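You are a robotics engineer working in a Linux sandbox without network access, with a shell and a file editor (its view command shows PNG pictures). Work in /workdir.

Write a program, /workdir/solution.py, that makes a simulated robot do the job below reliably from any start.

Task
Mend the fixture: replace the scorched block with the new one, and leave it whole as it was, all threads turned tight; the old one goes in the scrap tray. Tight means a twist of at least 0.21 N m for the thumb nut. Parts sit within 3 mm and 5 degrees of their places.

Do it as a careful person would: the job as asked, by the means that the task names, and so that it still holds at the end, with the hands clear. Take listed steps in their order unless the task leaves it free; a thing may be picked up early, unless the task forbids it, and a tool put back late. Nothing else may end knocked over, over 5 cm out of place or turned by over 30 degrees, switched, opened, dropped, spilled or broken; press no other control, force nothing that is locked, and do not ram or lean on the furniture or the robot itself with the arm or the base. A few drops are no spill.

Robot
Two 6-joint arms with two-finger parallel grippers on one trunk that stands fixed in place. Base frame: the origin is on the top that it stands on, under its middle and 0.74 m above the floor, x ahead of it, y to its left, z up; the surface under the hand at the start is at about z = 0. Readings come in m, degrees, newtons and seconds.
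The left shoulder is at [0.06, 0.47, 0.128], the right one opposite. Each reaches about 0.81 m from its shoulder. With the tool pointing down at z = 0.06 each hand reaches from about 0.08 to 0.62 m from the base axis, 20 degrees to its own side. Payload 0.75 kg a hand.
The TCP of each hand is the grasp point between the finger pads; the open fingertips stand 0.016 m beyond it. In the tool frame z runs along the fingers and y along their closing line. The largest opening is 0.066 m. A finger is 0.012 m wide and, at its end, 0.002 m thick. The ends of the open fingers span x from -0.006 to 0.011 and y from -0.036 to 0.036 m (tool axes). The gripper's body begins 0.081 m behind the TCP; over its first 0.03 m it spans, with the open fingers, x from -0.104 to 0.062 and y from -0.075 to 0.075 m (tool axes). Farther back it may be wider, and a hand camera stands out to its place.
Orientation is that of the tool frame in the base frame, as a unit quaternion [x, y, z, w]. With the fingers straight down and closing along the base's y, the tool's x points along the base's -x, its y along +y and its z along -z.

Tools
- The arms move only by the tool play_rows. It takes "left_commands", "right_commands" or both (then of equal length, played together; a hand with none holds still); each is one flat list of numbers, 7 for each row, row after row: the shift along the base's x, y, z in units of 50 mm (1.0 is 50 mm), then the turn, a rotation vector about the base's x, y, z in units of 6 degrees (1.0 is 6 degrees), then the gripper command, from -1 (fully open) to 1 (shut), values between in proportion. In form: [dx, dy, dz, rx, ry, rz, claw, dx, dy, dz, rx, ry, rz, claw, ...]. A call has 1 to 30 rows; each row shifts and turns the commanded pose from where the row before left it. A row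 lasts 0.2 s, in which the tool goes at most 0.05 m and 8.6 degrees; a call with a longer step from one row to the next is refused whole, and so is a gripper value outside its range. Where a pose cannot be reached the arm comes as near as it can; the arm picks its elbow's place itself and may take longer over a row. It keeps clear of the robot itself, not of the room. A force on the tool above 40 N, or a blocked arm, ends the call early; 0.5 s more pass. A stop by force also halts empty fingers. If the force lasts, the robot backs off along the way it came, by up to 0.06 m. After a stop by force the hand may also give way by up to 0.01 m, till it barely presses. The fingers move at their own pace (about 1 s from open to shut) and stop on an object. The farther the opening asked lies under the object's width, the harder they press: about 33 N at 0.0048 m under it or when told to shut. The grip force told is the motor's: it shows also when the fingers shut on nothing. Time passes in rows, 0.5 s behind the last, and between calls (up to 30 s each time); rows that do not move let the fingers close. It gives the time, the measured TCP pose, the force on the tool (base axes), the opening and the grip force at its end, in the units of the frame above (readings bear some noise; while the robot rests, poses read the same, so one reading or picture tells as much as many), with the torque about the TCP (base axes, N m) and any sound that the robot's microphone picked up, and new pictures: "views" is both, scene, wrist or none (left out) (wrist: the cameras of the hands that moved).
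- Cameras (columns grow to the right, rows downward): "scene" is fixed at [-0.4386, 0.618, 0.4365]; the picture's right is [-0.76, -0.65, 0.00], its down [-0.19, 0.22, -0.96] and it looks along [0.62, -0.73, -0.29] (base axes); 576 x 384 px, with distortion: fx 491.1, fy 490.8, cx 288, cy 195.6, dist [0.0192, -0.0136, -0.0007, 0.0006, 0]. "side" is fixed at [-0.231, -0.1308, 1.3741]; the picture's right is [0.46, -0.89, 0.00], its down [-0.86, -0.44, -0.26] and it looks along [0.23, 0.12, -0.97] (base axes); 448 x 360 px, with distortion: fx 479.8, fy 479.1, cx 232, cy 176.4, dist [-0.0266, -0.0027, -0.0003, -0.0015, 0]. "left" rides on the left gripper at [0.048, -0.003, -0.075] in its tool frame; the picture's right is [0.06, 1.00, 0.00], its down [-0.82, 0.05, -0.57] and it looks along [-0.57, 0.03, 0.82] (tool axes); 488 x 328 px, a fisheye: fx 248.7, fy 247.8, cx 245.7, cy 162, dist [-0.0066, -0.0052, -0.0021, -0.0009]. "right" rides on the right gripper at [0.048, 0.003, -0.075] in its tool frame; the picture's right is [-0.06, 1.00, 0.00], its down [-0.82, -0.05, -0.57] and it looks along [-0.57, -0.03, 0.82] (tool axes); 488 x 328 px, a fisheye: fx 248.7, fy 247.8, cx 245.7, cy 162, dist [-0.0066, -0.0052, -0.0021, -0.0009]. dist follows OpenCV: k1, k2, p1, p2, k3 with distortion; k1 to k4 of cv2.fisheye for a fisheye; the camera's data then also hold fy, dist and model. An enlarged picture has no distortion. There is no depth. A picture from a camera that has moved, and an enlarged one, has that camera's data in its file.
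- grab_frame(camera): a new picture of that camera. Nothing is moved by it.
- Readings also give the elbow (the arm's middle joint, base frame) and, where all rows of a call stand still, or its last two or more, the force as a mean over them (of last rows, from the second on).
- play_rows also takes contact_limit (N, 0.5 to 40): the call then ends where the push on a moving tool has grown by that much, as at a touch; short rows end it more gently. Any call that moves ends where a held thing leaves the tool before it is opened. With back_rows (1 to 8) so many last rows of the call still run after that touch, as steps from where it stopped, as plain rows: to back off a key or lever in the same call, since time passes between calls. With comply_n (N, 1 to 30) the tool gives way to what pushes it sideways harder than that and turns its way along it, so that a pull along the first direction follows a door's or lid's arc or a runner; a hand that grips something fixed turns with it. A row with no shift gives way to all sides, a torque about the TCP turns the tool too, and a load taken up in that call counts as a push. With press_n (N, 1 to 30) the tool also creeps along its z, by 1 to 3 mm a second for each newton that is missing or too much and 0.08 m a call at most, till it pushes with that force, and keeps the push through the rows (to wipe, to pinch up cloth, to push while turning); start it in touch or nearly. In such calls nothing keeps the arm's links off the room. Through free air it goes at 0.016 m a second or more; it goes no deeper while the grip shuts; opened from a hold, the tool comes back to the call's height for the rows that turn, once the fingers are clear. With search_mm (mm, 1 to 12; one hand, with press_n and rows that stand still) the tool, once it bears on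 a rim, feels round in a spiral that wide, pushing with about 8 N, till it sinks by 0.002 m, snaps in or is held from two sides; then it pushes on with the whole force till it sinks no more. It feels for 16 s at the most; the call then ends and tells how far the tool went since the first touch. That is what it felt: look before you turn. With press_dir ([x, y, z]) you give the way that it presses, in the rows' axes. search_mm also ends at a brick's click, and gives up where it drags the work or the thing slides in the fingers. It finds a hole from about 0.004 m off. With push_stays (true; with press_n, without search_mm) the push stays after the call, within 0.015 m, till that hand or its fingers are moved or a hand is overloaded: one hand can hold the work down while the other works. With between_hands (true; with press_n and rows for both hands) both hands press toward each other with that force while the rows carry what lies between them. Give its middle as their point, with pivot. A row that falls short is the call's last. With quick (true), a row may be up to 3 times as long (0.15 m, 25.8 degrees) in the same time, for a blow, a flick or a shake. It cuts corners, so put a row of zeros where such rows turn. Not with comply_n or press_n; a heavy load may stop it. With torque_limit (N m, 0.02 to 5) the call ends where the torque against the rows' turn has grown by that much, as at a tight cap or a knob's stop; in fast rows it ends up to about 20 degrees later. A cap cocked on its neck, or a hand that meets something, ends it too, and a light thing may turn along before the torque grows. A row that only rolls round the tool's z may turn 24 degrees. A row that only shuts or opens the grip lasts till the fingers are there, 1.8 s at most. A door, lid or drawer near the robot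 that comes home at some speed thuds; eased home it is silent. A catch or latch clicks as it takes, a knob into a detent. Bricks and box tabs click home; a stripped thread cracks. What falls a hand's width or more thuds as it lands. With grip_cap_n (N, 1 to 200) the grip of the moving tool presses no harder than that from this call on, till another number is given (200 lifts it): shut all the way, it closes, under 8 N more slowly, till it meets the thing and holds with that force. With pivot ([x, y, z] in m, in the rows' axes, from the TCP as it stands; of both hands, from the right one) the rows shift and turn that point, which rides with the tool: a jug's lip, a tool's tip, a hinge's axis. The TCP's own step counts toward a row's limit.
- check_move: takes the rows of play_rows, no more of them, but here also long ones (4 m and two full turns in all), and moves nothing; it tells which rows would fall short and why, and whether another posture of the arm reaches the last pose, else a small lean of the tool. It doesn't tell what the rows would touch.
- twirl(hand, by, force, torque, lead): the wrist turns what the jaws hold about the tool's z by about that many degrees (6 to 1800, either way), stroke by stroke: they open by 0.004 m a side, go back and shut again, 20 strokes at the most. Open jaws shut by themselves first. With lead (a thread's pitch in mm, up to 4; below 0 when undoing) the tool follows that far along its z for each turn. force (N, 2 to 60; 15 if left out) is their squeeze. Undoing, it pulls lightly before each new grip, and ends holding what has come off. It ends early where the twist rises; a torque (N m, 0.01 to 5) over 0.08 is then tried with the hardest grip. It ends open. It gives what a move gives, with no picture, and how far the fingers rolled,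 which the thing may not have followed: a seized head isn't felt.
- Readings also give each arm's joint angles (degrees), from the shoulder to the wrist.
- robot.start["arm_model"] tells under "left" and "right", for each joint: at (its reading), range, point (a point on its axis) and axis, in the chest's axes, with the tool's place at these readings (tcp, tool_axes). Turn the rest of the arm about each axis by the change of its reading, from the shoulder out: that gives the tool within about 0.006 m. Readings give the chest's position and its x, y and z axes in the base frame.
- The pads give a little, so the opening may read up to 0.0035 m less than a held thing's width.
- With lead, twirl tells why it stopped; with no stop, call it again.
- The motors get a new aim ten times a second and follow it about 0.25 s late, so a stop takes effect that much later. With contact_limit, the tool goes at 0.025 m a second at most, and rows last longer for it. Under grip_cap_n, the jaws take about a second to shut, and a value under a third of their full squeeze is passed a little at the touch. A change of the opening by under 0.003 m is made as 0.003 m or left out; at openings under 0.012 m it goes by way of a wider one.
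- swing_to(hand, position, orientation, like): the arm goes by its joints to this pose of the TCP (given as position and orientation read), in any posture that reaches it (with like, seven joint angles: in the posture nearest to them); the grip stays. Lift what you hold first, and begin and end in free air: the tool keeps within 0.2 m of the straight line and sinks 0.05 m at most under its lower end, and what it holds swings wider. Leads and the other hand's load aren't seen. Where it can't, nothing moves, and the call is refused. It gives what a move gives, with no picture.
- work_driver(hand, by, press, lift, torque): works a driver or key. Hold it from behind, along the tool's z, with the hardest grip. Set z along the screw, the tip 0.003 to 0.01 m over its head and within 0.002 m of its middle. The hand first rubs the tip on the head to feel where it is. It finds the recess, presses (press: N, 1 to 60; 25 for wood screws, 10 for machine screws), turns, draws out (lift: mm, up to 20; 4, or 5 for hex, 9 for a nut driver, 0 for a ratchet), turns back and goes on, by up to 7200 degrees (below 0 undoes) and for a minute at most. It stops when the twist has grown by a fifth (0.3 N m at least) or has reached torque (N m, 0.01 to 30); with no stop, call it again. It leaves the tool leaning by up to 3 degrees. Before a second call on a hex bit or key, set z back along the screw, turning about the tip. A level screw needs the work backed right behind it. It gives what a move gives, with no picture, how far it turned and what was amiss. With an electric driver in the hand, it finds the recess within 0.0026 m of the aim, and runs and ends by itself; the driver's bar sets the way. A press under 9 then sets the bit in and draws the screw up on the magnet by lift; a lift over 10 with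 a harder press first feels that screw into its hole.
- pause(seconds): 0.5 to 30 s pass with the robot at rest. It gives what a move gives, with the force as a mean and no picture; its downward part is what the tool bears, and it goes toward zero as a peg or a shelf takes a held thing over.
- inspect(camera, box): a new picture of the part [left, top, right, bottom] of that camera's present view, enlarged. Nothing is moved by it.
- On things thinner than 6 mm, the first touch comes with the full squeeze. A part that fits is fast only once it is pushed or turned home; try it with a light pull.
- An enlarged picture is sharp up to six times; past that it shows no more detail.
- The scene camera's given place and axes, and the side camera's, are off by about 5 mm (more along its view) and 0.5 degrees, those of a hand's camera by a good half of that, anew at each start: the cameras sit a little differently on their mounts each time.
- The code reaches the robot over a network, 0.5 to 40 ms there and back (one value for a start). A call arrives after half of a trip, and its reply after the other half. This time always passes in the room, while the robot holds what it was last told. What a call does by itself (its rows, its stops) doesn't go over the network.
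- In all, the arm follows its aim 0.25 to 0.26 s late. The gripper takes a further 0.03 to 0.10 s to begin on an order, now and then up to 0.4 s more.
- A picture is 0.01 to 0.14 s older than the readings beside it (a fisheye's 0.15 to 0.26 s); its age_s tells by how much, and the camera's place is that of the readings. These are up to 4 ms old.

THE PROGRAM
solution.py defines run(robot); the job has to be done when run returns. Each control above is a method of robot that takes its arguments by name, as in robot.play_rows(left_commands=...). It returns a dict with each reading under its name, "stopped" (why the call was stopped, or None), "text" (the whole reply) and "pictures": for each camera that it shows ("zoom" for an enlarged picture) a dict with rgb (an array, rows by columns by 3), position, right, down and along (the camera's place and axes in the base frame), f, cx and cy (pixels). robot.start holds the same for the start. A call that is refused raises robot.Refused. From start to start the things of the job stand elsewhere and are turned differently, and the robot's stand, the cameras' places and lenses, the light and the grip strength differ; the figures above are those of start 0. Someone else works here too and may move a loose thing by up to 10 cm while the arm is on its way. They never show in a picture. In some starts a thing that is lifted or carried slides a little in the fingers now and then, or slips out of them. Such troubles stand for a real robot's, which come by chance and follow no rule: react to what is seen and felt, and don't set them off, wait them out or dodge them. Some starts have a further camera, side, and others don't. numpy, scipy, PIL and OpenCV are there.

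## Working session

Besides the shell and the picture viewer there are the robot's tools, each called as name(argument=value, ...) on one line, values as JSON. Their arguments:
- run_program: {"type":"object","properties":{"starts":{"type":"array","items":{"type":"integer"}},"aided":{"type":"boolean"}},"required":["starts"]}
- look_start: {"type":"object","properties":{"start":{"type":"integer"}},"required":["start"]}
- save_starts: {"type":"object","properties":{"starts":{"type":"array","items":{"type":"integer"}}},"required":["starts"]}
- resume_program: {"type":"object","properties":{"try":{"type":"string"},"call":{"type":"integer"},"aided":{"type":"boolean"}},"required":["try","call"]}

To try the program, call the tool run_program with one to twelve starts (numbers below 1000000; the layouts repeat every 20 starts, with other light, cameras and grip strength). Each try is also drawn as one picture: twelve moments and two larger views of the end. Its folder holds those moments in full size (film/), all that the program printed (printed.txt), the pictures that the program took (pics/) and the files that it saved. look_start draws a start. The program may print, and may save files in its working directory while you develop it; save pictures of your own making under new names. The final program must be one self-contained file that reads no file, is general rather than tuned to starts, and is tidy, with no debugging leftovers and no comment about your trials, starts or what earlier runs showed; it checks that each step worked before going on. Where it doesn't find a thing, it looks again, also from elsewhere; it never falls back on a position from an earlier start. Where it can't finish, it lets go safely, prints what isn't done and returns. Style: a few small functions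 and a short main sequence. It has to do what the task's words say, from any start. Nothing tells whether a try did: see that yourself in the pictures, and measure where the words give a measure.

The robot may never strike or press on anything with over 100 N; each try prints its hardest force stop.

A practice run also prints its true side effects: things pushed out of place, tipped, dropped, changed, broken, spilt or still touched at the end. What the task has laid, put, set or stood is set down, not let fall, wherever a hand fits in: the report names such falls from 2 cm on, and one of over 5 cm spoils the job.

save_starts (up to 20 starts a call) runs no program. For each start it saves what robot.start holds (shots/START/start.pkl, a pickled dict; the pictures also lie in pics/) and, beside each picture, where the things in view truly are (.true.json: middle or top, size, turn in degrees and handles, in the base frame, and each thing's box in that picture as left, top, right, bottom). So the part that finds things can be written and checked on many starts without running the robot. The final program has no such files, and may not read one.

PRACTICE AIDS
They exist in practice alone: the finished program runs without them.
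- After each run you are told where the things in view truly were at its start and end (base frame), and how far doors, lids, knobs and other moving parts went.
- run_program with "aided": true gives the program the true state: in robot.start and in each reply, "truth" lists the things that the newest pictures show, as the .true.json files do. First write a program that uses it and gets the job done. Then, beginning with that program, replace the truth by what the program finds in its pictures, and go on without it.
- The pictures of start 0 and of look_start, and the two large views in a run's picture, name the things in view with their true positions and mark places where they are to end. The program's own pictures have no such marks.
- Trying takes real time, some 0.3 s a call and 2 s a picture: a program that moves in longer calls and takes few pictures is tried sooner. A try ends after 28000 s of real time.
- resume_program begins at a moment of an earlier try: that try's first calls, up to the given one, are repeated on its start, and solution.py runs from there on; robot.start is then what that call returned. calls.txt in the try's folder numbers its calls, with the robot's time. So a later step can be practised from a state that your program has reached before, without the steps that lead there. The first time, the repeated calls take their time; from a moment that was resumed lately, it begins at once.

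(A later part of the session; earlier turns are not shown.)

View /workdir/tmp/all_scene.png

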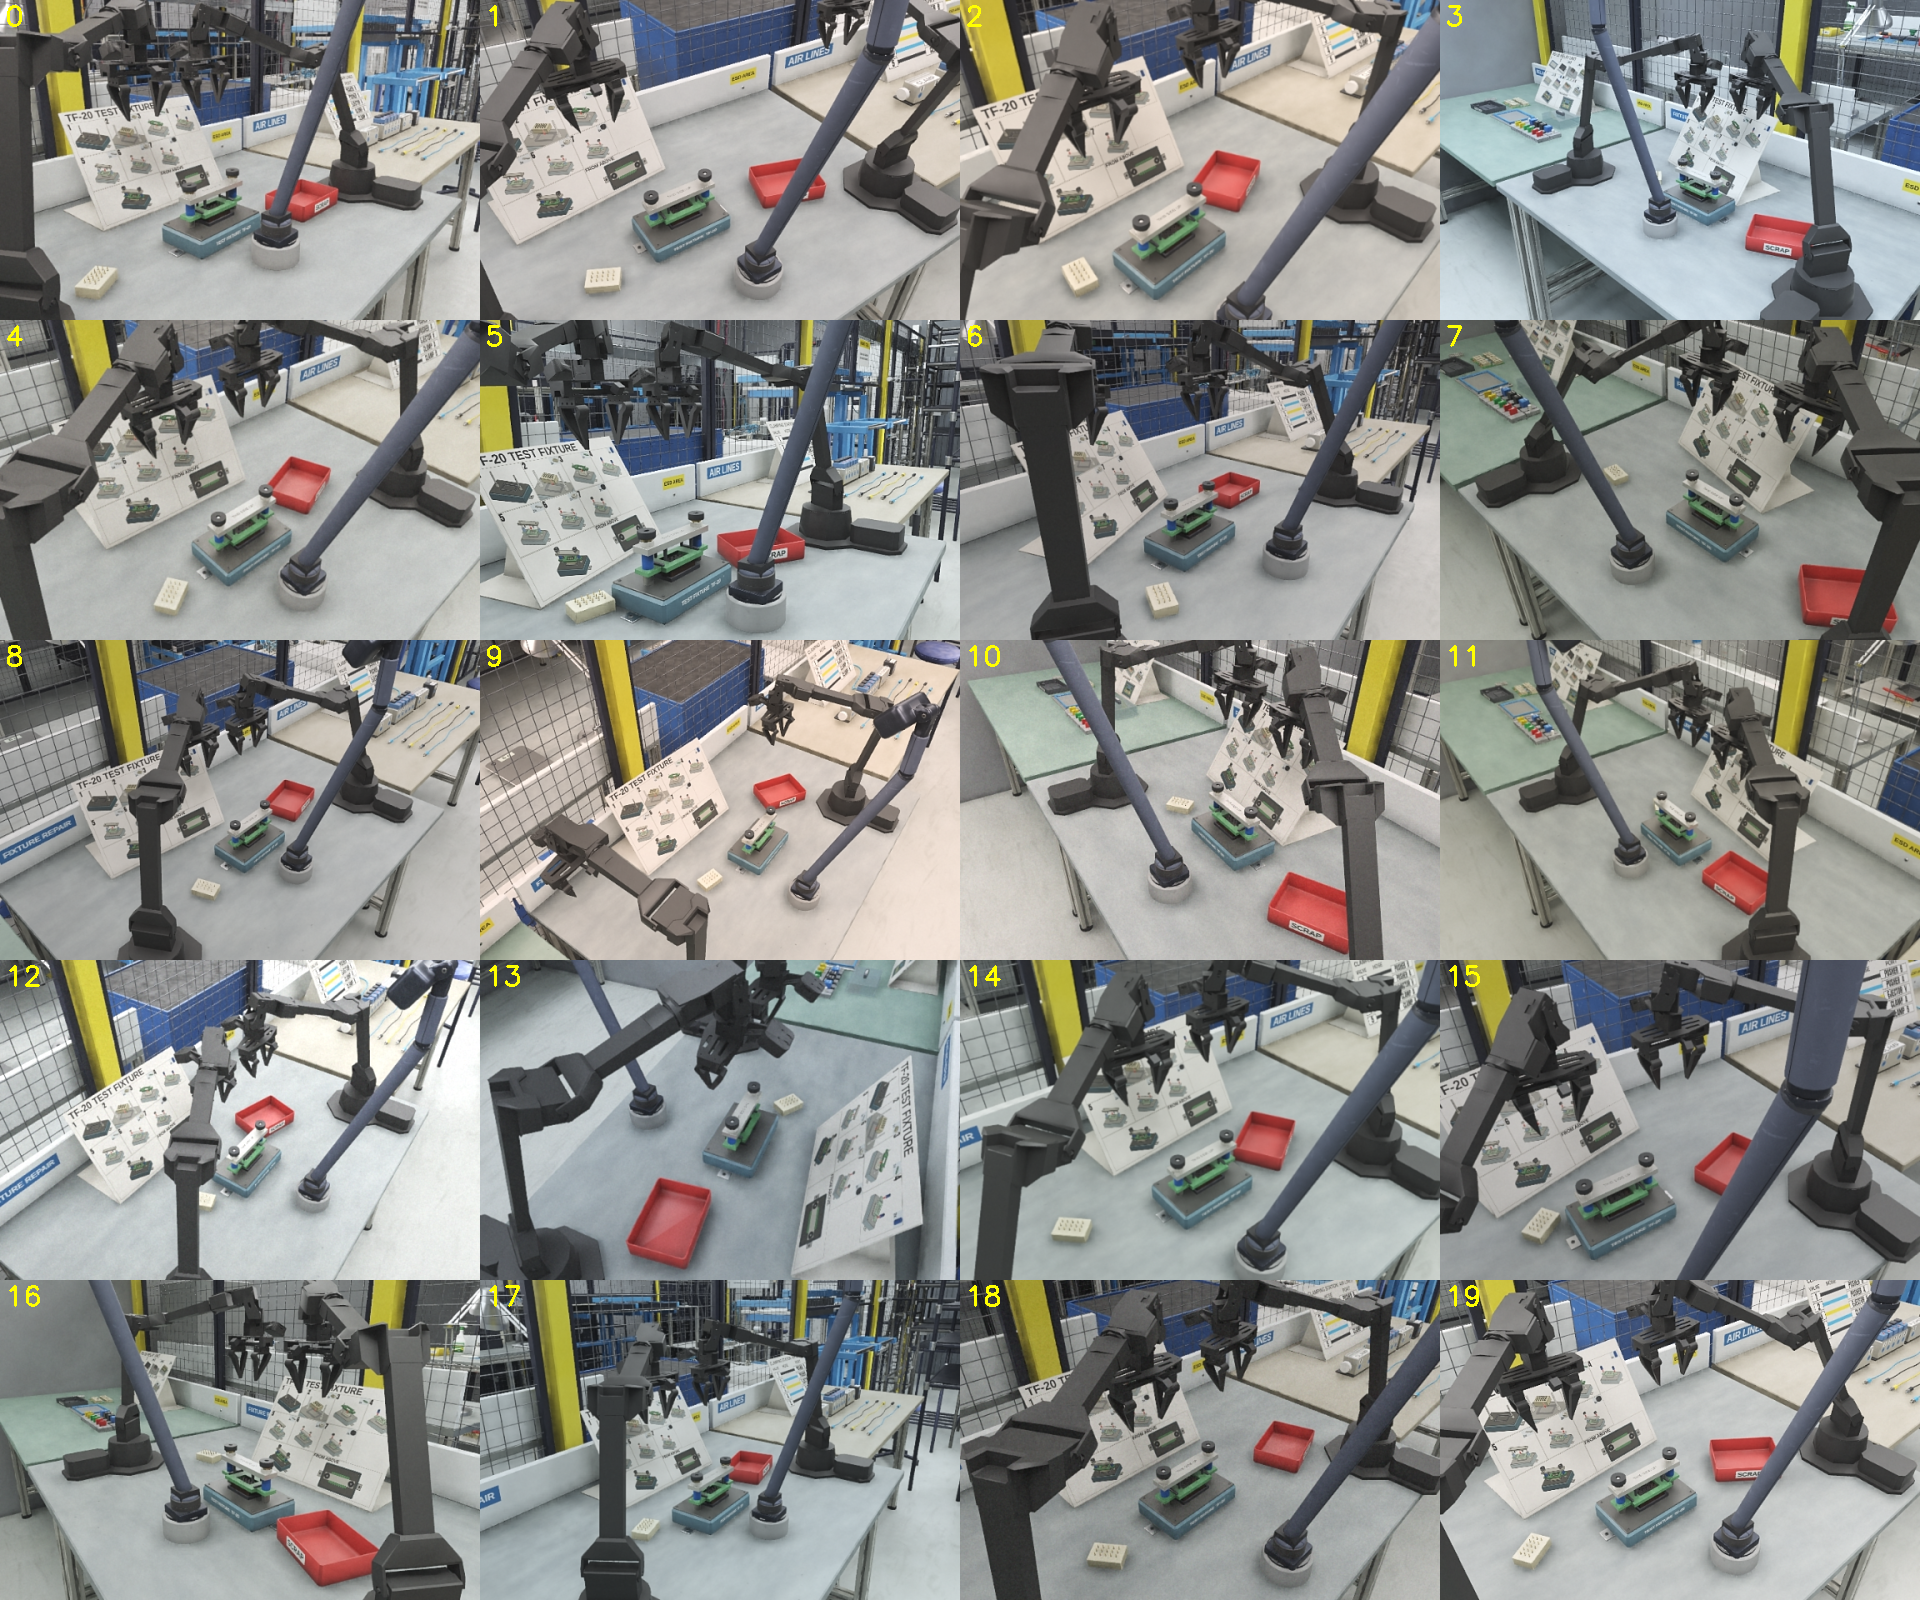

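View /workdir/tmp/all_side.png

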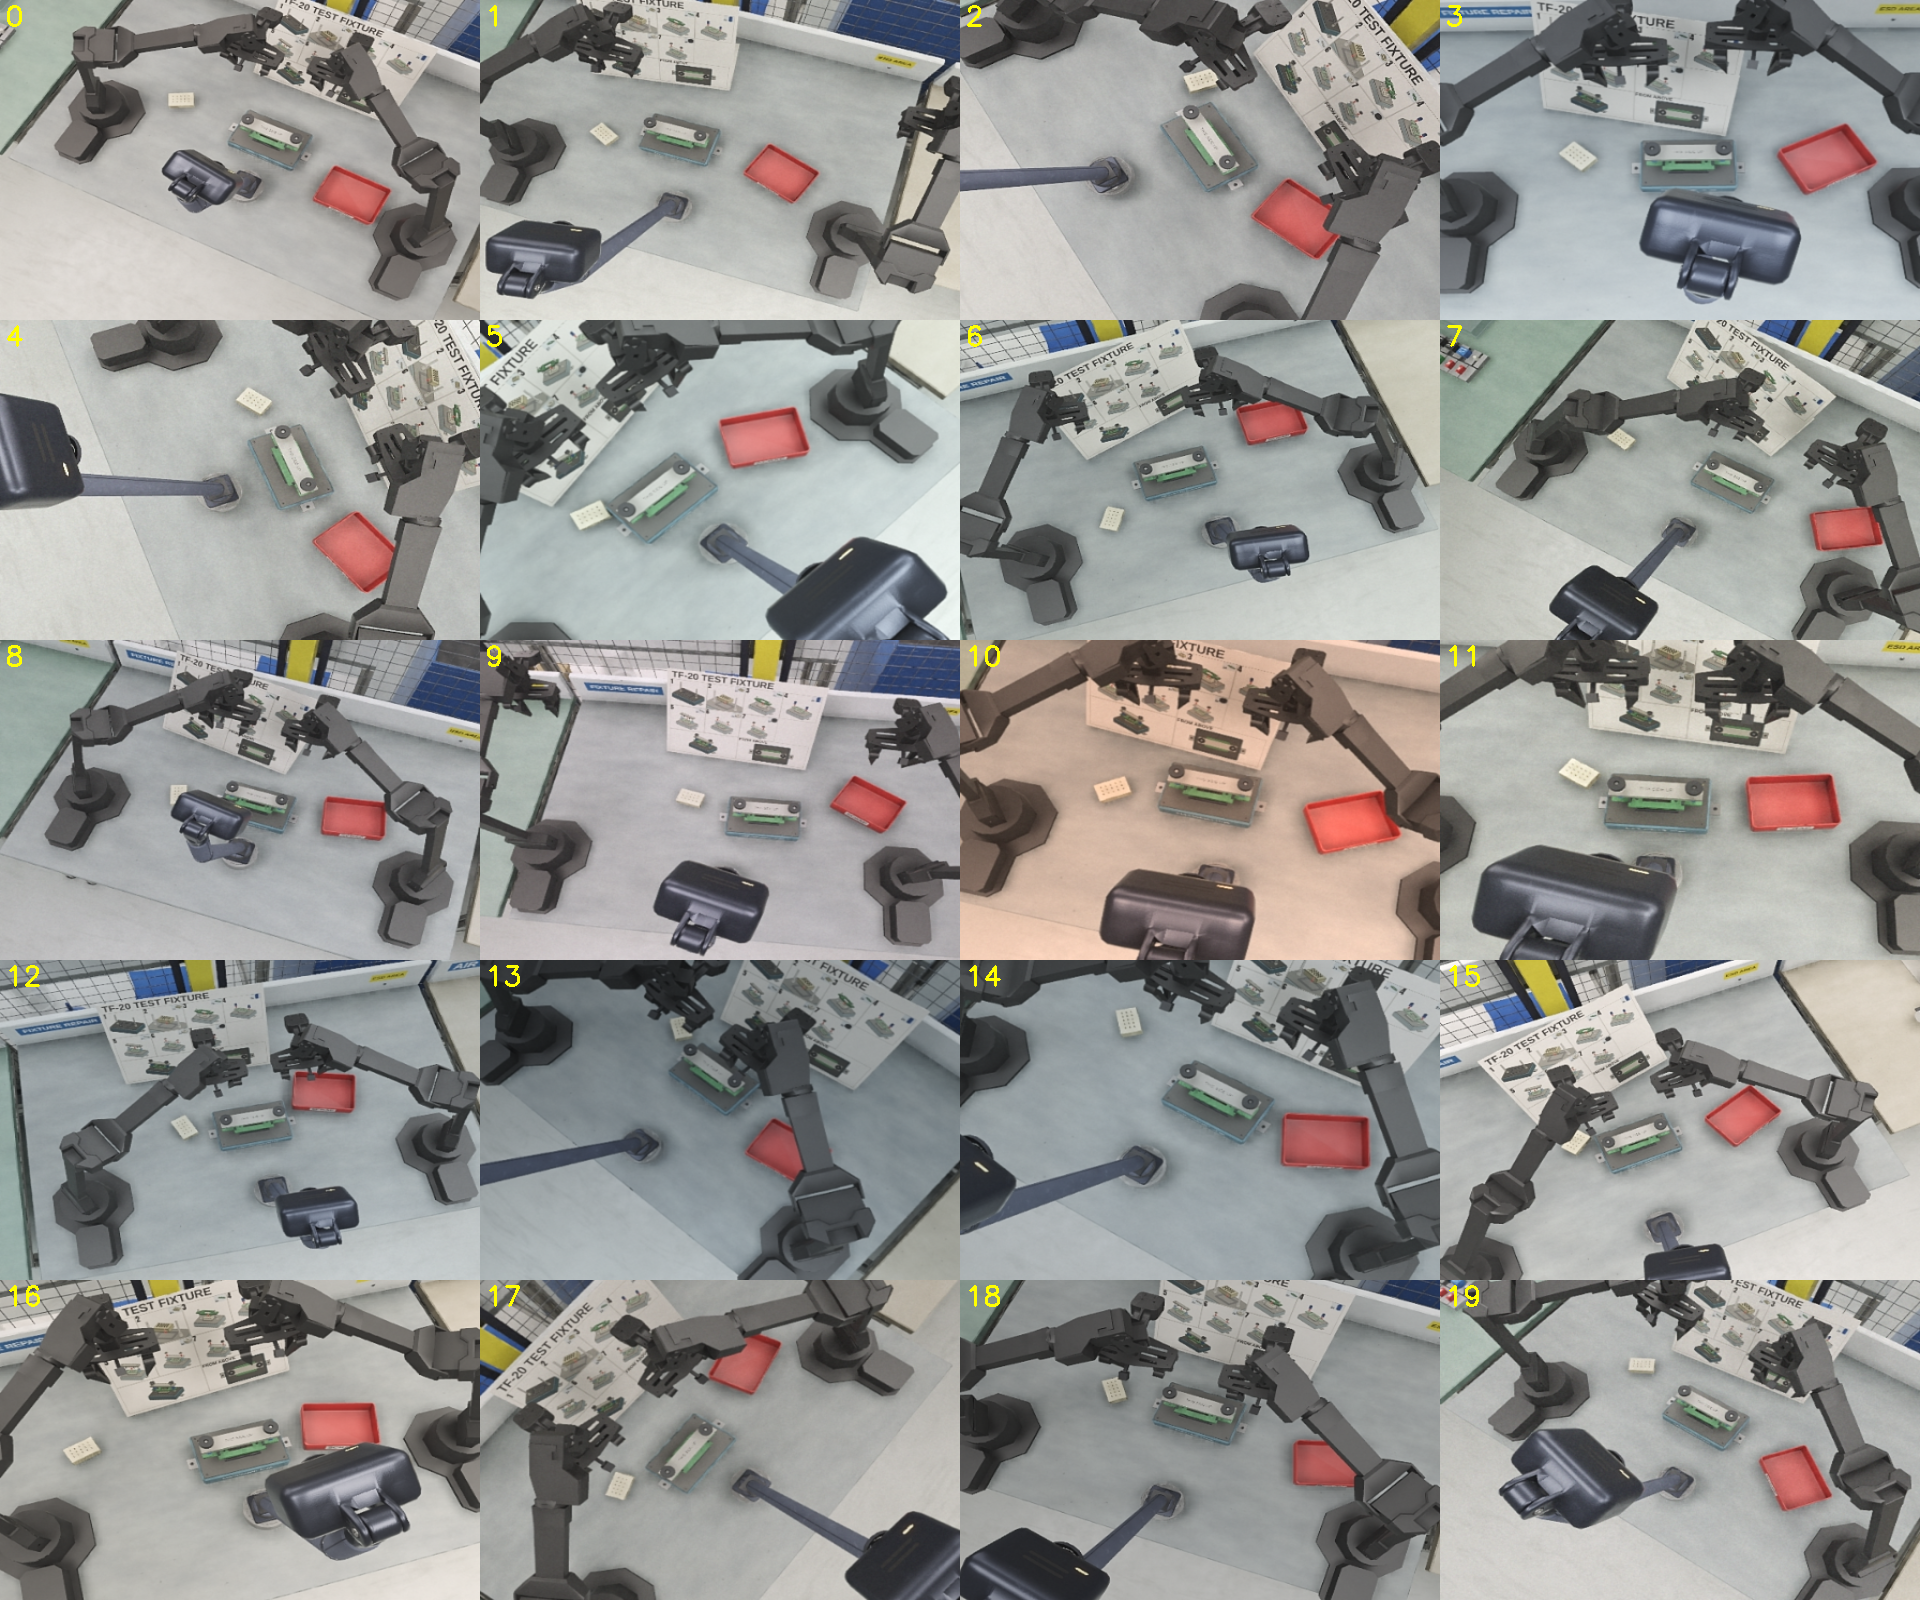

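```bash
cd /workdir && cat > solution.py <<'EOF'
import numpy as np, cv2, pickle
def proj(p, X):
    d=np.asarray(X)-p['position']
    z=d@p['along']
    return p['cx']+p['f']*(d@p['right'])/z, p['cy']+p['f']*(d@p['down'])/z
def run(robot):
    s=robot.start
    print([a for a in dir(robot) if not a.startswith('_')])
    print(s.get('truth'))
    tr={t['name']:t for t in s['truth']}
    for cam in ['scene','side']:
        p=s['pictures'][cam]
        for name,r in [('nest plate',0.13),('nest plate',0.07),('new block',0.05),('leaflet',0.25)]:
            c=np.array(tr[name]['centre'])
            u,v=proj(p,c)
            R=r*p['f']/((c-p['position'])@p['along'])
            H,W=p['rgb'].shape[:2]
            box=[int(max(0,u-R)),int(max(0,v-R*.7)),int(min(W,u+R)),int(min(H,v+R*.7))]
            try:
                o=robot.inspect(camera=cam,box=box)
            except robot.Refused as e:
                print('refused',e); continue
            print(cam,name,box,o['text'],list(o), {k:(v if k!='rgb' else v.shape) for k,v in o['pictures']['zoom'].items()})
EOF
```

```text
(no output)
```

run_program(starts=[5], aided=true)

```text
start 5: the program ran to its end; ended at 0 s after 8 calls; force stops 0; side effects: none; picture: runs/002_start5/film.png
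truly, at the start (base frame, m): new block middle [0.243, 0.146, 0.016], turned -104.0 degrees; nest plate middle [0.17, 0.01, 0.073], turned -90.0 degrees; pressure bridge middle [0.17, 0.01, 0.099], turned -90.0 degrees; spacer sleeve middle [0.17, 0.078, 0.09], turned -90.0 degrees; thrust collar middle [0.17, 0.078, 0.121], turned -90.0 degrees; spacer sleeve middle [0.17, -0.058, 0.09], turned -90.0 degrees; thrust collar middle [0.17, -0.058, 0.121], turned -90.0 degrees; thumb nut middle [0.17, 0.078, 0.134], turned -90.0 degrees; thumb nut middle [0.17, -0.058, 0.134], turned -90.0 degrees; scorched block middle [0.17, 0.01, 0.06], turned -90.0 degrees; scrap bin top [0.134, -0.25, 0.004], turned -122.0 degrees; leaflet middle [0.461, 0.009, 0.133], turned -77.0 degrees; scrap tray middle [0.134, -0.25, 0.023], turned -122.0 degrees
truly, at the end (base frame, m): new block middle [0.243, 0.146, 0.016], turned -104.0 degrees; nest plate middle [0.17, 0.01, 0.073], turned -90.0 degrees; pressure bridge middle [0.17, 0.01, 0.099], turned -90.0 degrees; spacer sleeve middle [0.17, 0.078, 0.09], turned -90.0 degrees; thrust collar middle [0.17, 0.078, 0.121], turned -90.0 degrees; spacer sleeve middle [0.17, -0.058, 0.09], turned -90.0 degrees; thrust collar middle [0.17, -0.058, 0.121], turned -90.0 degrees; thumb nut middle [0.17, 0.078, 0.134], turned -90.0 degrees; thumb nut middle [0.17, -0.058, 0.134], turned -90.0 degrees; scorched block middle [0.17, 0.01, 0.06], turned -90.0 degrees; scrap bin top [0.134, -0.25, 0.004], turned -122.0 degrees; leaflet middle [0.461, 0.009, 0.133], turned -77.0 degrees; scrap tray middle [0.134, -0.25, 0.023], turned -122.0 degrees
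opped', 'text', '8.00 times; it has an f, cx and cy of its own', 'truth', 'pictures'] {'position': array([-0.3197,  0.5631,  0.3616]), 'right': array([-0.8217, -0.57  ,  0.    ]), 'down': array([-0.1111,  0.1602, -0.9808]), 'along': array([ 0.559 , -0.8059, -0.195 ]), 'f': 3998.0, 'cx': 1542.0, 'cy': -970.3, 'age_s': 0.122, 'rgb': (384, 576, 3)}
scene leaflet [0, 127, 247, 316] 2.03 times; it has an f, cx and cy of its own ['stopped', 'text', '2.03 times; it has an f, cx and cy of its own', 'truth', 'pictures'] {'position': array([-0.3197,  0.5631,  0.3616]), 'right': array([-0.8217, -0.57  ,  0.    ]), 'down': array([-0.1111,  0.1602, -0.9808]), 'along': array([ 0.559 , -0.8059, -0.195 ]), 'f': 1015.0, 'cx': 597.8, 'cy': 139.3, 'age_s': 0.066, 'rgb': (384, 576, 3)}
side nest plate [106, 154, 230, 240] 3.61 times; it has an f, cx and cy of its own ['stopped', 'text', '3.61 times; it has an f, cx and cy of its own', 'truth', 'pictures'] {'position': array([-0.0508,  0.0393,  0.9955]), 'right': array([-0.6999, -0.7142,  0.    ]), 'down': array([-0.6941,  0.6802, -0.2355]), 'along': array([ 0.1682, -0.1648, -0.9719]), 'f': 1608.0, 'cx': 455.2, 'cy': 104.5, 'age_s': 0.106, 'rgb': (358, 448, 3)}
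side nest plate [135, 174, 201, 220] 6.78 times; it has an f, cx and cy of its own ['stopped', 'text', '6.78 times; it has an f, cx and cy of its own', 'truth', 'pictures'] {'position': array([-0.0508,  0.0393,  0.9955]), 'right': array([-0.6999, -0.7142,  0.    ]), 'down': array([-0.6941,  0.6802, -0.2355]), 'along': array([ 0.1682, -0.1648, -0.9719]), 'f': 3023.2, 'cx': 658.2, 'cy': 39.1, 'age_s': 0.106, 'rgb': (358, 448, 3)}
side new block [81, 205, 126, 237] 9.89 times; it has an f, cx and cy of its own ['stopped', 'text', '9.89 times; it has an f, cx and cy of its own', 'truth', 'pictures'] {'position': array([-0.0508,  0.0393,  0.9955]), 'right': array([-0.6999, -0.7142,  0.    ]), 'down': array([-0.6941,  0.6802, -0.2355]), 'along': array([ 0.1682, -0.1648, -0.9719]), 'f': 4405.6, 'cx': 1496.3, 'cy': -263.9, 'age_s': 0.116, 'rgb': (358, 448, 3)}
side leaflet [0, 9, 190, 177] 2.11 times; it has an f, cx and cy of its own ['stopped', 'text', '2.11 times; it has an f, cx and cy of its own', 'truth', 'pictures'] {'position': array([-0.0508,  0.0393,  0.9955]), 'right': array([-0.6999, -0.7142,  0.    ]), 'down': array([-0.6941,  0.6802, -0.2355]), 'along': array([ 0.1682, -0.1648, -0.9719]), 'f': 939.6, 'cx': 497.2, 'cy': 356.9, 'age_s': 0.126, 'rgb': (358, 448, 3)}
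```

```bash
cd /workdir && ls -R runs/002_start5; head -c 2500 runs/002_start5/printed.txt; cat runs/002_start5/calls.txt; cat > mont.py <<'EOF'
import sys,cv2,numpy as np
def mont(files,out,cols=3,scale=1.0):
    ims=[cv2.imread(f) if isinstance(f,str) else f for f in files]
    ims=[cv2.resize(i,None,fx=scale,fy=scale,interpolation=cv2.INTER_CUBIC if scale>1 else cv2.INTER_AREA) for i in ims]
    H=max(i.shape[0] for i in ims);W=max(i.shape[1] for i in ims)
    rows=(len(ims)+cols-1)//cols
    M=np.zeros((rows*H,cols*W,3),np.uint8)
    for k,(i,f) in enumerate(zip(ims,files)):
        i=i.copy()
        if isinstance(f,str): cv2.putText(i,f.split('/')[-1][:-4],(3,14),0,0.5,(0,255,255),1)
        M[k//cols*H:k//cols*H+i.shape[0],k%cols*W:k%cols*W+i.shape[1]]=i
    cv2.imwrite(out,M)
if __name__=='__main__':
    mont(sys.argv[4:],sys.argv[1],int(sys.argv[2]),float(sys.argv[3]))
EOF
python3 mont.py tmp/m.png 3 1.1 runs/002_start5/pics/*zoom*.png
```

```text
runs/002_start5:
calls.txt
film
film.png
pics
printed.txt
solution.py

runs/002_start5/film:
00_0s.png
01_0s.png
02_0s.png
03_0s.png
04_0s.png
05_0s.png
06_0s.png
07_0s.png
08_0s.png
09_0s.png
10_0s.png
11_0s.png

runs/002_start5/pics:
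000_left.json
000_left.png
000_right.json
000_right.png
000_scene.json
000_scene.png
000_side.json
000_side.png
001_zoom.json
001_zoom.png
002_zoom.json
002_zoom.png
003_zoom.json
003_zoom.png
004_zoom.json
004_zoom.png
005_zoom.json
005_zoom.png
006_zoom.json
006_zoom.png
007_zoom.json
007_zoom.png
008_zoom.json
008_zoom.png
['Refused', 'start']
[{'name': 'new block', 'centre': [0.243, 0.146, 0.016], 'size': [0.07, 0.046, 0.031], 'yaw': -104.0, 'tilt': 0, 'foot_top_z': [0.0, 0.031]}, {'name': 'nest plate', 'centre': [0.17, 0.01, 0.073], 'size': [0.168, 0.056, 0.013], 'yaw': -90.0, 'tilt': 0, 'foot_top_z': [0.067, 0.08]}, {'name': 'pressure bridge', 'centre': [0.17, 0.01, 0.099], 'size': [0.168, 0.036, 0.036], 'yaw': -90.0, 'tilt': 0, 'foot_top_z': [0.081, 0.117]}, {'name': 'spacer sleeve', 'centre': [0.17, 0.078, 0.09], 'size': [0.02, 0.019, 0.03], 'yaw': -90.0, 'tilt': 0, 'foot_top_z': [0.075, 0.105]}, {'name': 'thrust collar', 'centre': [0.17, 0.078, 0.121], 'size': [0.025, 0.024, 0.009], 'yaw': -90.0, 'tilt': 0, 'foot_top_z': [0.117, 0.126]}, {'name': 'spacer sleeve', 'centre': [0.17, -0.058, 0.09], 'size': [0.02, 0.019, 0.03], 'yaw': -90.0, 'tilt': 0, 'foot_top_z': [0.075, 0.105]}, {'name': 'thrust collar', 'centre': [0.17, -0.058, 0.121], 'size': [0.025, 0.024, 0.009], 'yaw': -90.0, 'tilt': 0, 'foot_top_z': [0.117, 0.126]}, {'name': 'thumb nut', 'centre': [0.17, 0.078, 0.134], 'size': [0.032, 0.03, 0.017], 'yaw': -90.0, 'tilt': 0, 'foot_top_z': [0.126, 0.143]}, {'name': 'thumb nut', 'centre': [0.17, -0.058, 0.134], 'size': [0.032, 0.03, 0.017], 'yaw': -90.0, 'tilt': 0, 'foot_top_z': [0.126, 0.143]}, {'name': 'scorched block', 'centre': [0.17, 0.01, 0.06], 'size': [0.07, 0.046, 0.031], 'yaw': -90.0, 'tilt': 0, 'foot_top_z': [0.045, 0.076]}, {'name': 'scrap bin', 'top':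 [0.134, -0.25, 0.004], 'size': [0.164, 0.119], 'yaw': -122.0}, {'name': 'leaflet', 'centre': [0.461, 0.009, 0.133], 'size': [0.42, 0.193, 0.265], 'yaw': -77.0, 'tilt': 0, 'foot_top_z': [0.0, 0.265]}, {'name': 'scrap tray', 'centre': [0.134, -0.25, 0.023], 'size': [0.17, 0.125, 0.045], 'yaw': -122.0, 'tilt': 0, 'foot_top_z': [0.0, 0.045]}]
scene nest plate [148, 227, 315, 344] 3.28 times; it has an f, cx and cy of its own ['stopped', 'text', '3.28 times; it has an f, cx and cy of its own', 'truth', 'pictures'] {'position': array([-0.3197,  0.5631,  0.3616]), 'right': array([-0.8217, -0.57  ,  0.    ]), 'down': array([-0.1111,  0.1602, -0.9808]), 'along': array([ 0.559 , -0.8059, -0.195 ]), 'f': 1640.0, 'cx': 473.2, 'cy': -103.1, 'age_s': 0.102, 'rgb': (384, 576, 3)}
scene nest plate [186, 254, 276, 317] 6.10 times; it has an f, cx and cy of its own ['stopped', 'text', '6.10 times; it has an f, cx and cy of its own', 'truth', 'pictures'] {'position': array([-0.3197,  0.5631,  0.3616]), 'right': array([-0.8217,1 0.0 s inspect
2 0.0 s inspect
3 0.0 s inspect
4 0.1 s inspect
5 0.1 s inspect
6 0.1 s inspect
7 0.1 s inspect
8 0.1 s inspect
```

View /workdir/tmp/m.png

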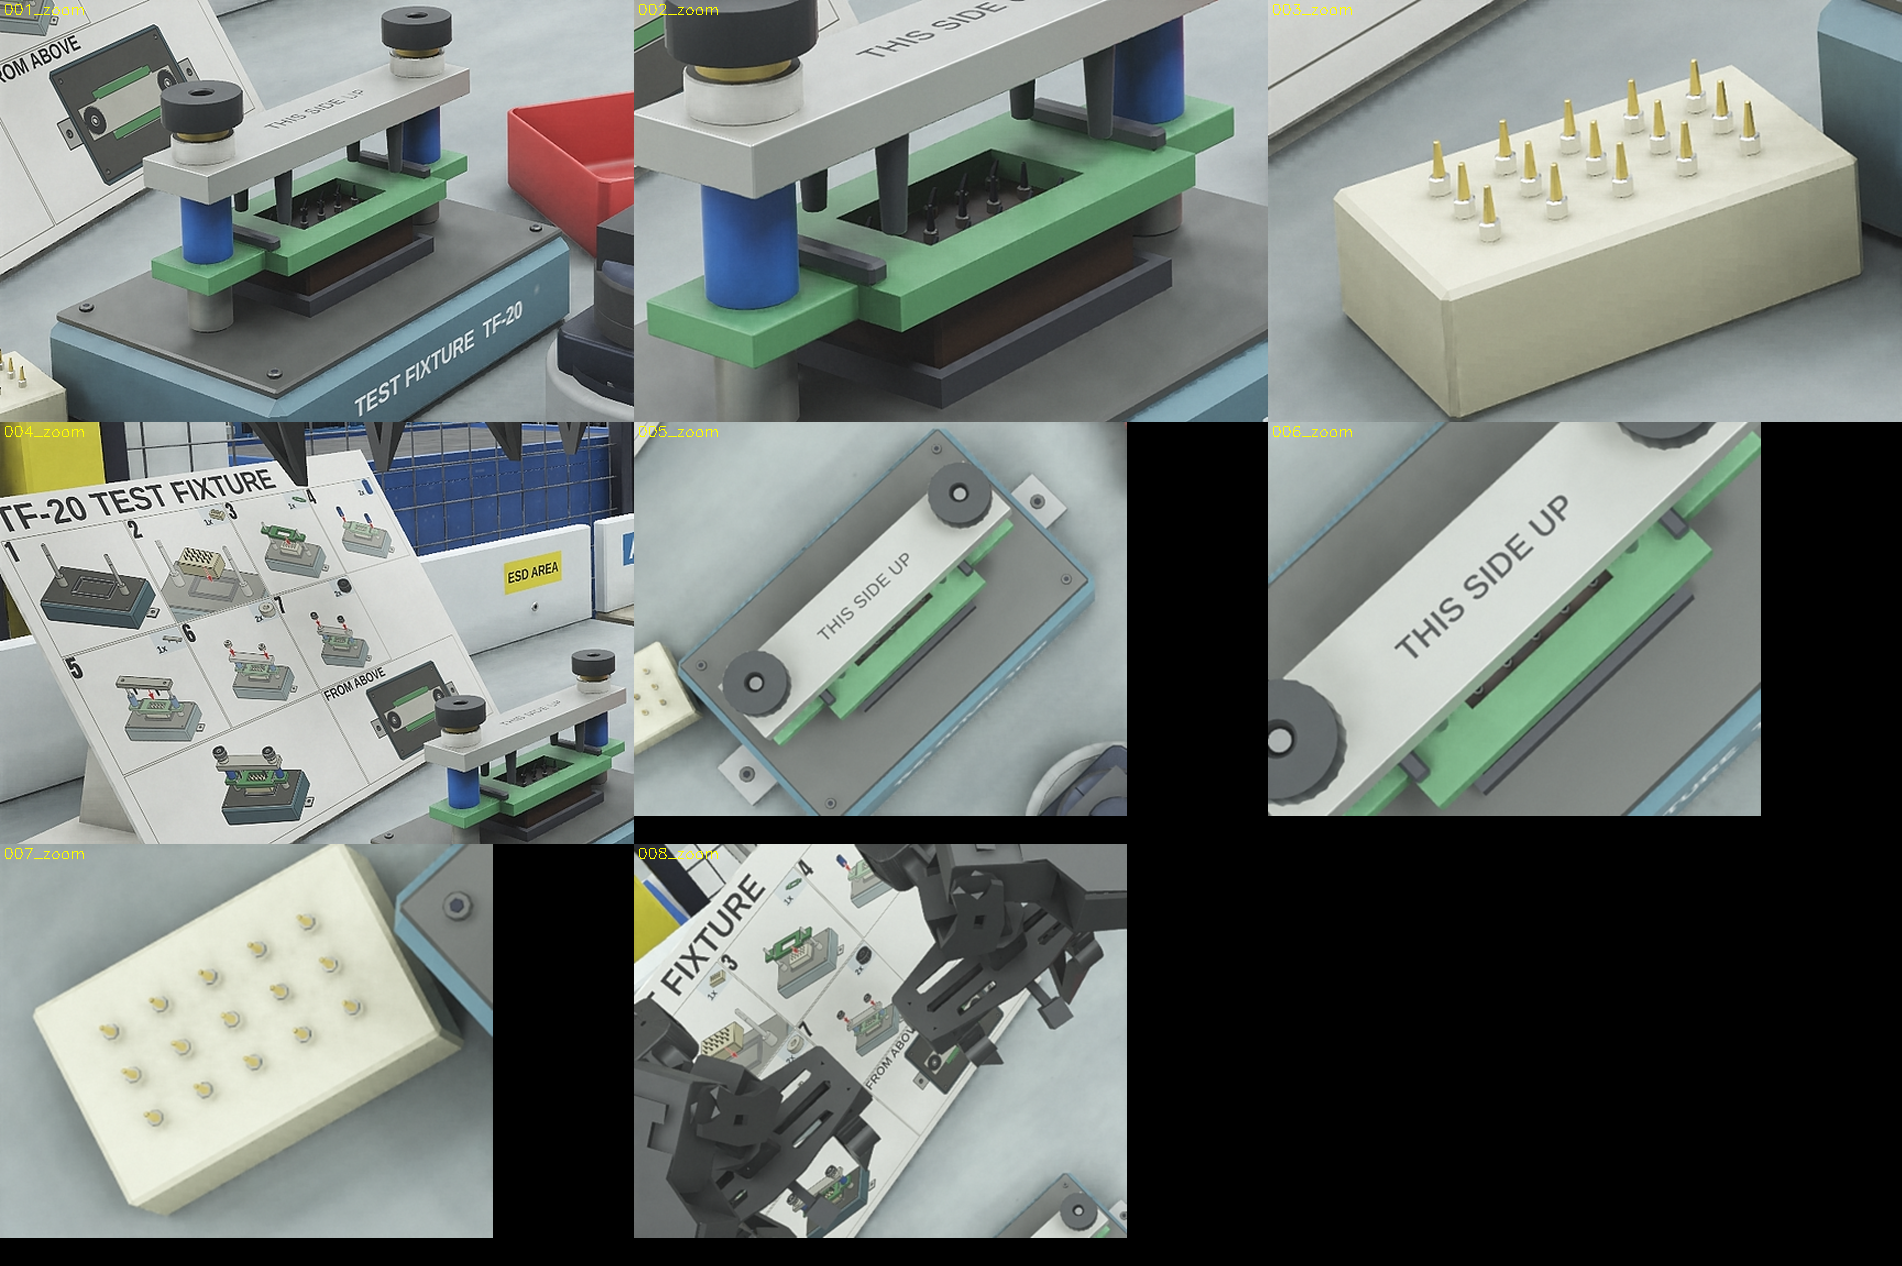

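```bash
cd /workdir && cat > solution.py <<'EOF'
import numpy as np, cv2, pickle, time
from scipy.spatial.transform import Rotation as Rot
np.set_printoptions(precision=4,suppress=True,linewidth=200)
def run(robot):
    s=robot.start
    st={'o':s}
    def rows(h,d,r=(0,0,0),g=-1,n=1,hold=0,**k):
        row=list(np.array(d)/n/0.05)+list(np.array(r)/n/6)+[g]
        t0=time.time()
        o=robot.play_rows(**{h+'_commands':[float(x) for x in row*n+[0,0,0,0,0,0,g]*hold]},**k)
        p0=np.array(st['o'][h+'_position']);st['o']=o
        print(h,'cmd',np.array(d)*1000,'moved',(np.array(o[h+'_position'])-p0)*1000,'pos',o[h+'_position'],o[h+'_orientation'],'F',o[h+'_force'],'t',o['t'],o['stopped'],'real %.2f'%(time.time()-t0))
        return o
    o=rows('right',(0,-0.2,0),n=8)
    print(o['text']); print(list(o))
    o=rows('left',(0,0,0),n=2)
    p=np.array(o['left_position'])
    o=rows('left',np.array([0.17,0.078,0.22])-p,n=8,views='wrist')
    print(o['text'])
    for i in range(3): rows('left',(0,0,0))
    for ax in range(3):
        for sg in (1,-1):
            for i in range(6):
                d=np.zeros(3);d[ax]=sg*0.001
                rows('left',d)
    o=rows('left',(0,0,-0.045),n=3,views='both')
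    o=robot.inspect(camera='left',box=[0,0,488,328]); print(o['text'],{k:(v if k!='rgb' else v.shape) for k,v in o['pictures']['zoom'].items()})
    o=robot.inspect(camera='left',box=[122,20,366,184]); print(o['text'],{k:(v if k!='rgb' else v.shape) for k,v in o['pictures']['zoom'].items()})
    o=robot.inspect(camera='left',box=[0,0,244,164]); print(o['text'],{k:(v if k!='rgb' else v.shape) for k,v in o['pictures']['zoom'].items()})
    o=robot.grab_frame(camera='left'); print(o['text'],list(o),{k:(v if k!='rgb' else v.shape) for k,v in o['pictures']['left'].items()})
    o=rows('left',(0,0,0),g=1,n=1,views='wrist')
    o=robot.inspect(camera='left',box=[184,80,306,162])
EOF
```

```text
(no output)
```

run_program(starts=[5], aided=true)

```text
start 5: the program ran to its end; ended at 36 s after 49 calls; force stops 0; side effects: none; picture: runs/003_start5/film.png
truly, at the start (base frame, m): new block middle [0.243, 0.146, 0.016], turned -104.0 degrees; nest plate middle [0.17, 0.01, 0.073], turned -90.0 degrees; pressure bridge middle [0.17, 0.01, 0.099], turned -90.0 degrees; spacer sleeve middle [0.17, 0.078, 0.09], turned -90.0 degrees; thrust collar middle [0.17, 0.078, 0.121], turned -90.0 degrees; spacer sleeve middle [0.17, -0.058, 0.09], turned -90.0 degrees; thrust collar middle [0.17, -0.058, 0.121], turned -90.0 degrees; thumb nut middle [0.17, 0.078, 0.134], turned -90.0 degrees; thumb nut middle [0.17, -0.058, 0.134], turned -90.0 degrees; scorched block middle [0.17, 0.01, 0.06], turned -90.0 degrees; scrap bin top [0.134, -0.25, 0.004], turned -122.0 degrees; leaflet middle [0.461, 0.009, 0.133], turned -77.0 degrees; scrap tray middle [0.134, -0.25, 0.023], turned -122.0 degrees
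truly, at the end (base frame, m): new block middle [0.243, 0.146, 0.016], turned -104.0 degrees; nest plate middle [0.17, 0.01, 0.073], turned -90.0 degrees; pressure bridge middle [0.17, 0.01, 0.099], turned -90.0 degrees; spacer sleeve middle [0.17, 0.078, 0.09], turned -90.0 degrees; thrust collar middle [0.17, 0.078, 0.121], turned -90.0 degrees; spacer sleeve middle [0.17, -0.058, 0.09], turned -90.0 degrees; thrust collar middle [0.17, -0.058, 0.121], turned -90.0 degrees; thumb nut middle [0.17, 0.078, 0.134], turned -90.0 degrees; thumb nut middle [0.17, -0.058, 0.134], turned -90.0 degrees; scorched block middle [0.17, 0.01, 0.06], turned -90.0 degrees; scrap bin top [0.134, -0.25, 0.004], turned -122.0 degrees; leaflet middle [0.461, 0.009, 0.133], turned -77.0 degrees; scrap tray middle [0.134, -0.25, 0.023], turned -122.0 degrees
 0.2257] [0.003, 1.0, 0.009, -0.002] F [0.3, 2.9, -2.3] t 28.7 None real 1.28
left cmd [ 0.  0. -1.] moved [0. 0. 0.] pos [0.1702, 0.0806, 0.2257] [0.003, 1.0, 0.009, -0.002] F [0.1, 1.9, -0.3] t 29.4 None real 0.65
left cmd [ 0.  0. -1.] moved [0. 0. 0.] pos [0.1702, 0.0806, 0.2257] [0.003, 1.0, 0.009, -0.002] F [0.0, 0.7, 0.4] t 30.1 None real 0.78
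left cmd [ 0.  0. -1.] moved [ 0.1 -0.4 -0.1] pos [0.1703, 0.0802, 0.2256] [0.003, 1.0, 0.008, -0.001] F [1.4, 0.1, 0.8] t 30.8 None real 0.67
left cmd [ 0.  0. -1.] moved [0. 0. 0.] pos [0.1703, 0.0802, 0.2256] [0.003, 1.0, 0.008, -0.001] F [-0.2, 1.3, 1.1] t 31.5 None real 0.61
left cmd [ 0.  0. -1.] moved [ 0.1 -0.5 -0.2] pos [0.1704, 0.0797, 0.2254] [0.003, 1.0, 0.006, -0.001] F [0.2, -1.1, 1.2] t 32.2 None real 0.58
left cmd [ 0.  0. -1.] moved [-0.1  0.1 -1.1] pos [0.1703, 0.0798, 0.2243] [0.003, 1.0, 0.006, -0.001] F [-0.2, -1.9, 2.8] t 33.0 None real 0.73
left cmd [  0.   0. -45.] moved [  0.2   0.7 -43.2] pos [0.1705, 0.0805, 0.1811] [0.003, 1.0, 0.005, 0.0] F [0.5, -1.3, 2.5] t 34.1 None real 2.71
0.46 times; it has an f, cx and cy of its own {'position': array([0.1227, 0.0767, 0.2562]), 'right': array([-0.0561,  0.9984,  0.0096]), 'down': array([0.817 , 0.0403, 0.5753]), 'along': array([ 0.574 ,  0.0401, -0.818 ]), 'f': 113.8, 'cx': 243.8, 'cy': 243.8, 'age_s': 0.202, 'rgb': (488, 488, 3)}
1.59 times; it has an f, cx and cy of its own {'position': array([0.1227, 0.0767, 0.2561]), 'right': array([-0.0561,  0.9984,  0.0097]), 'down': array([0.817 , 0.0403, 0.5753]), 'along': array([ 0.574 ,  0.0401, -0.818 ]), 'f': 395.6, 'cx': 248.0, 'cy': 367.5, 'age_s': 0.189, 'rgb': (488, 488, 3)}
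0.91 times; it has an f, cx and cy of its own {'position': array([0.1227, 0.0767, 0.2561]), 'right': array([-0.0561,  0.9984,  0.0097]), 'down': array([0.817 , 0.0403, 0.5753]), 'along': array([ 0.574 ,  0.0401, -0.818 ]), 'f': 226.2, 'cx': 484.9, 'cy': 484.9, 'age_s': 0.199, 'rgb': (488, 488, 3)}
taken ['stopped', 'text', 'taken', 'truth', 'pictures'] {'position': array([0.1227, 0.0768, 0.2561]), 'right': array([-0.0561,  0.9984,  0.0097]), 'down': array([0.817 , 0.0403, 0.5753]), 'along': array([ 0.574 ,  0.0401, -0.818 ]), 'f': 248.7, 'cx': 245.7, 'cy': 162.0, 'fy': 247.8, 'dist': array([-0.0066, -0.0052, -0.0021, -0.0009]), 'model': 'fisheye', 'age_s': 0.209, 'rgb': (328, 488, 3)}
left cmd [0 0 0] moved [-0.6 -0.2 -1.2] pos [0.1699, 0.0803, 0.1799] [0.002, 1.0, 0.005, -0.001] F [0.1, -0.6, 2.2] t 35.6 None real 2.65
```

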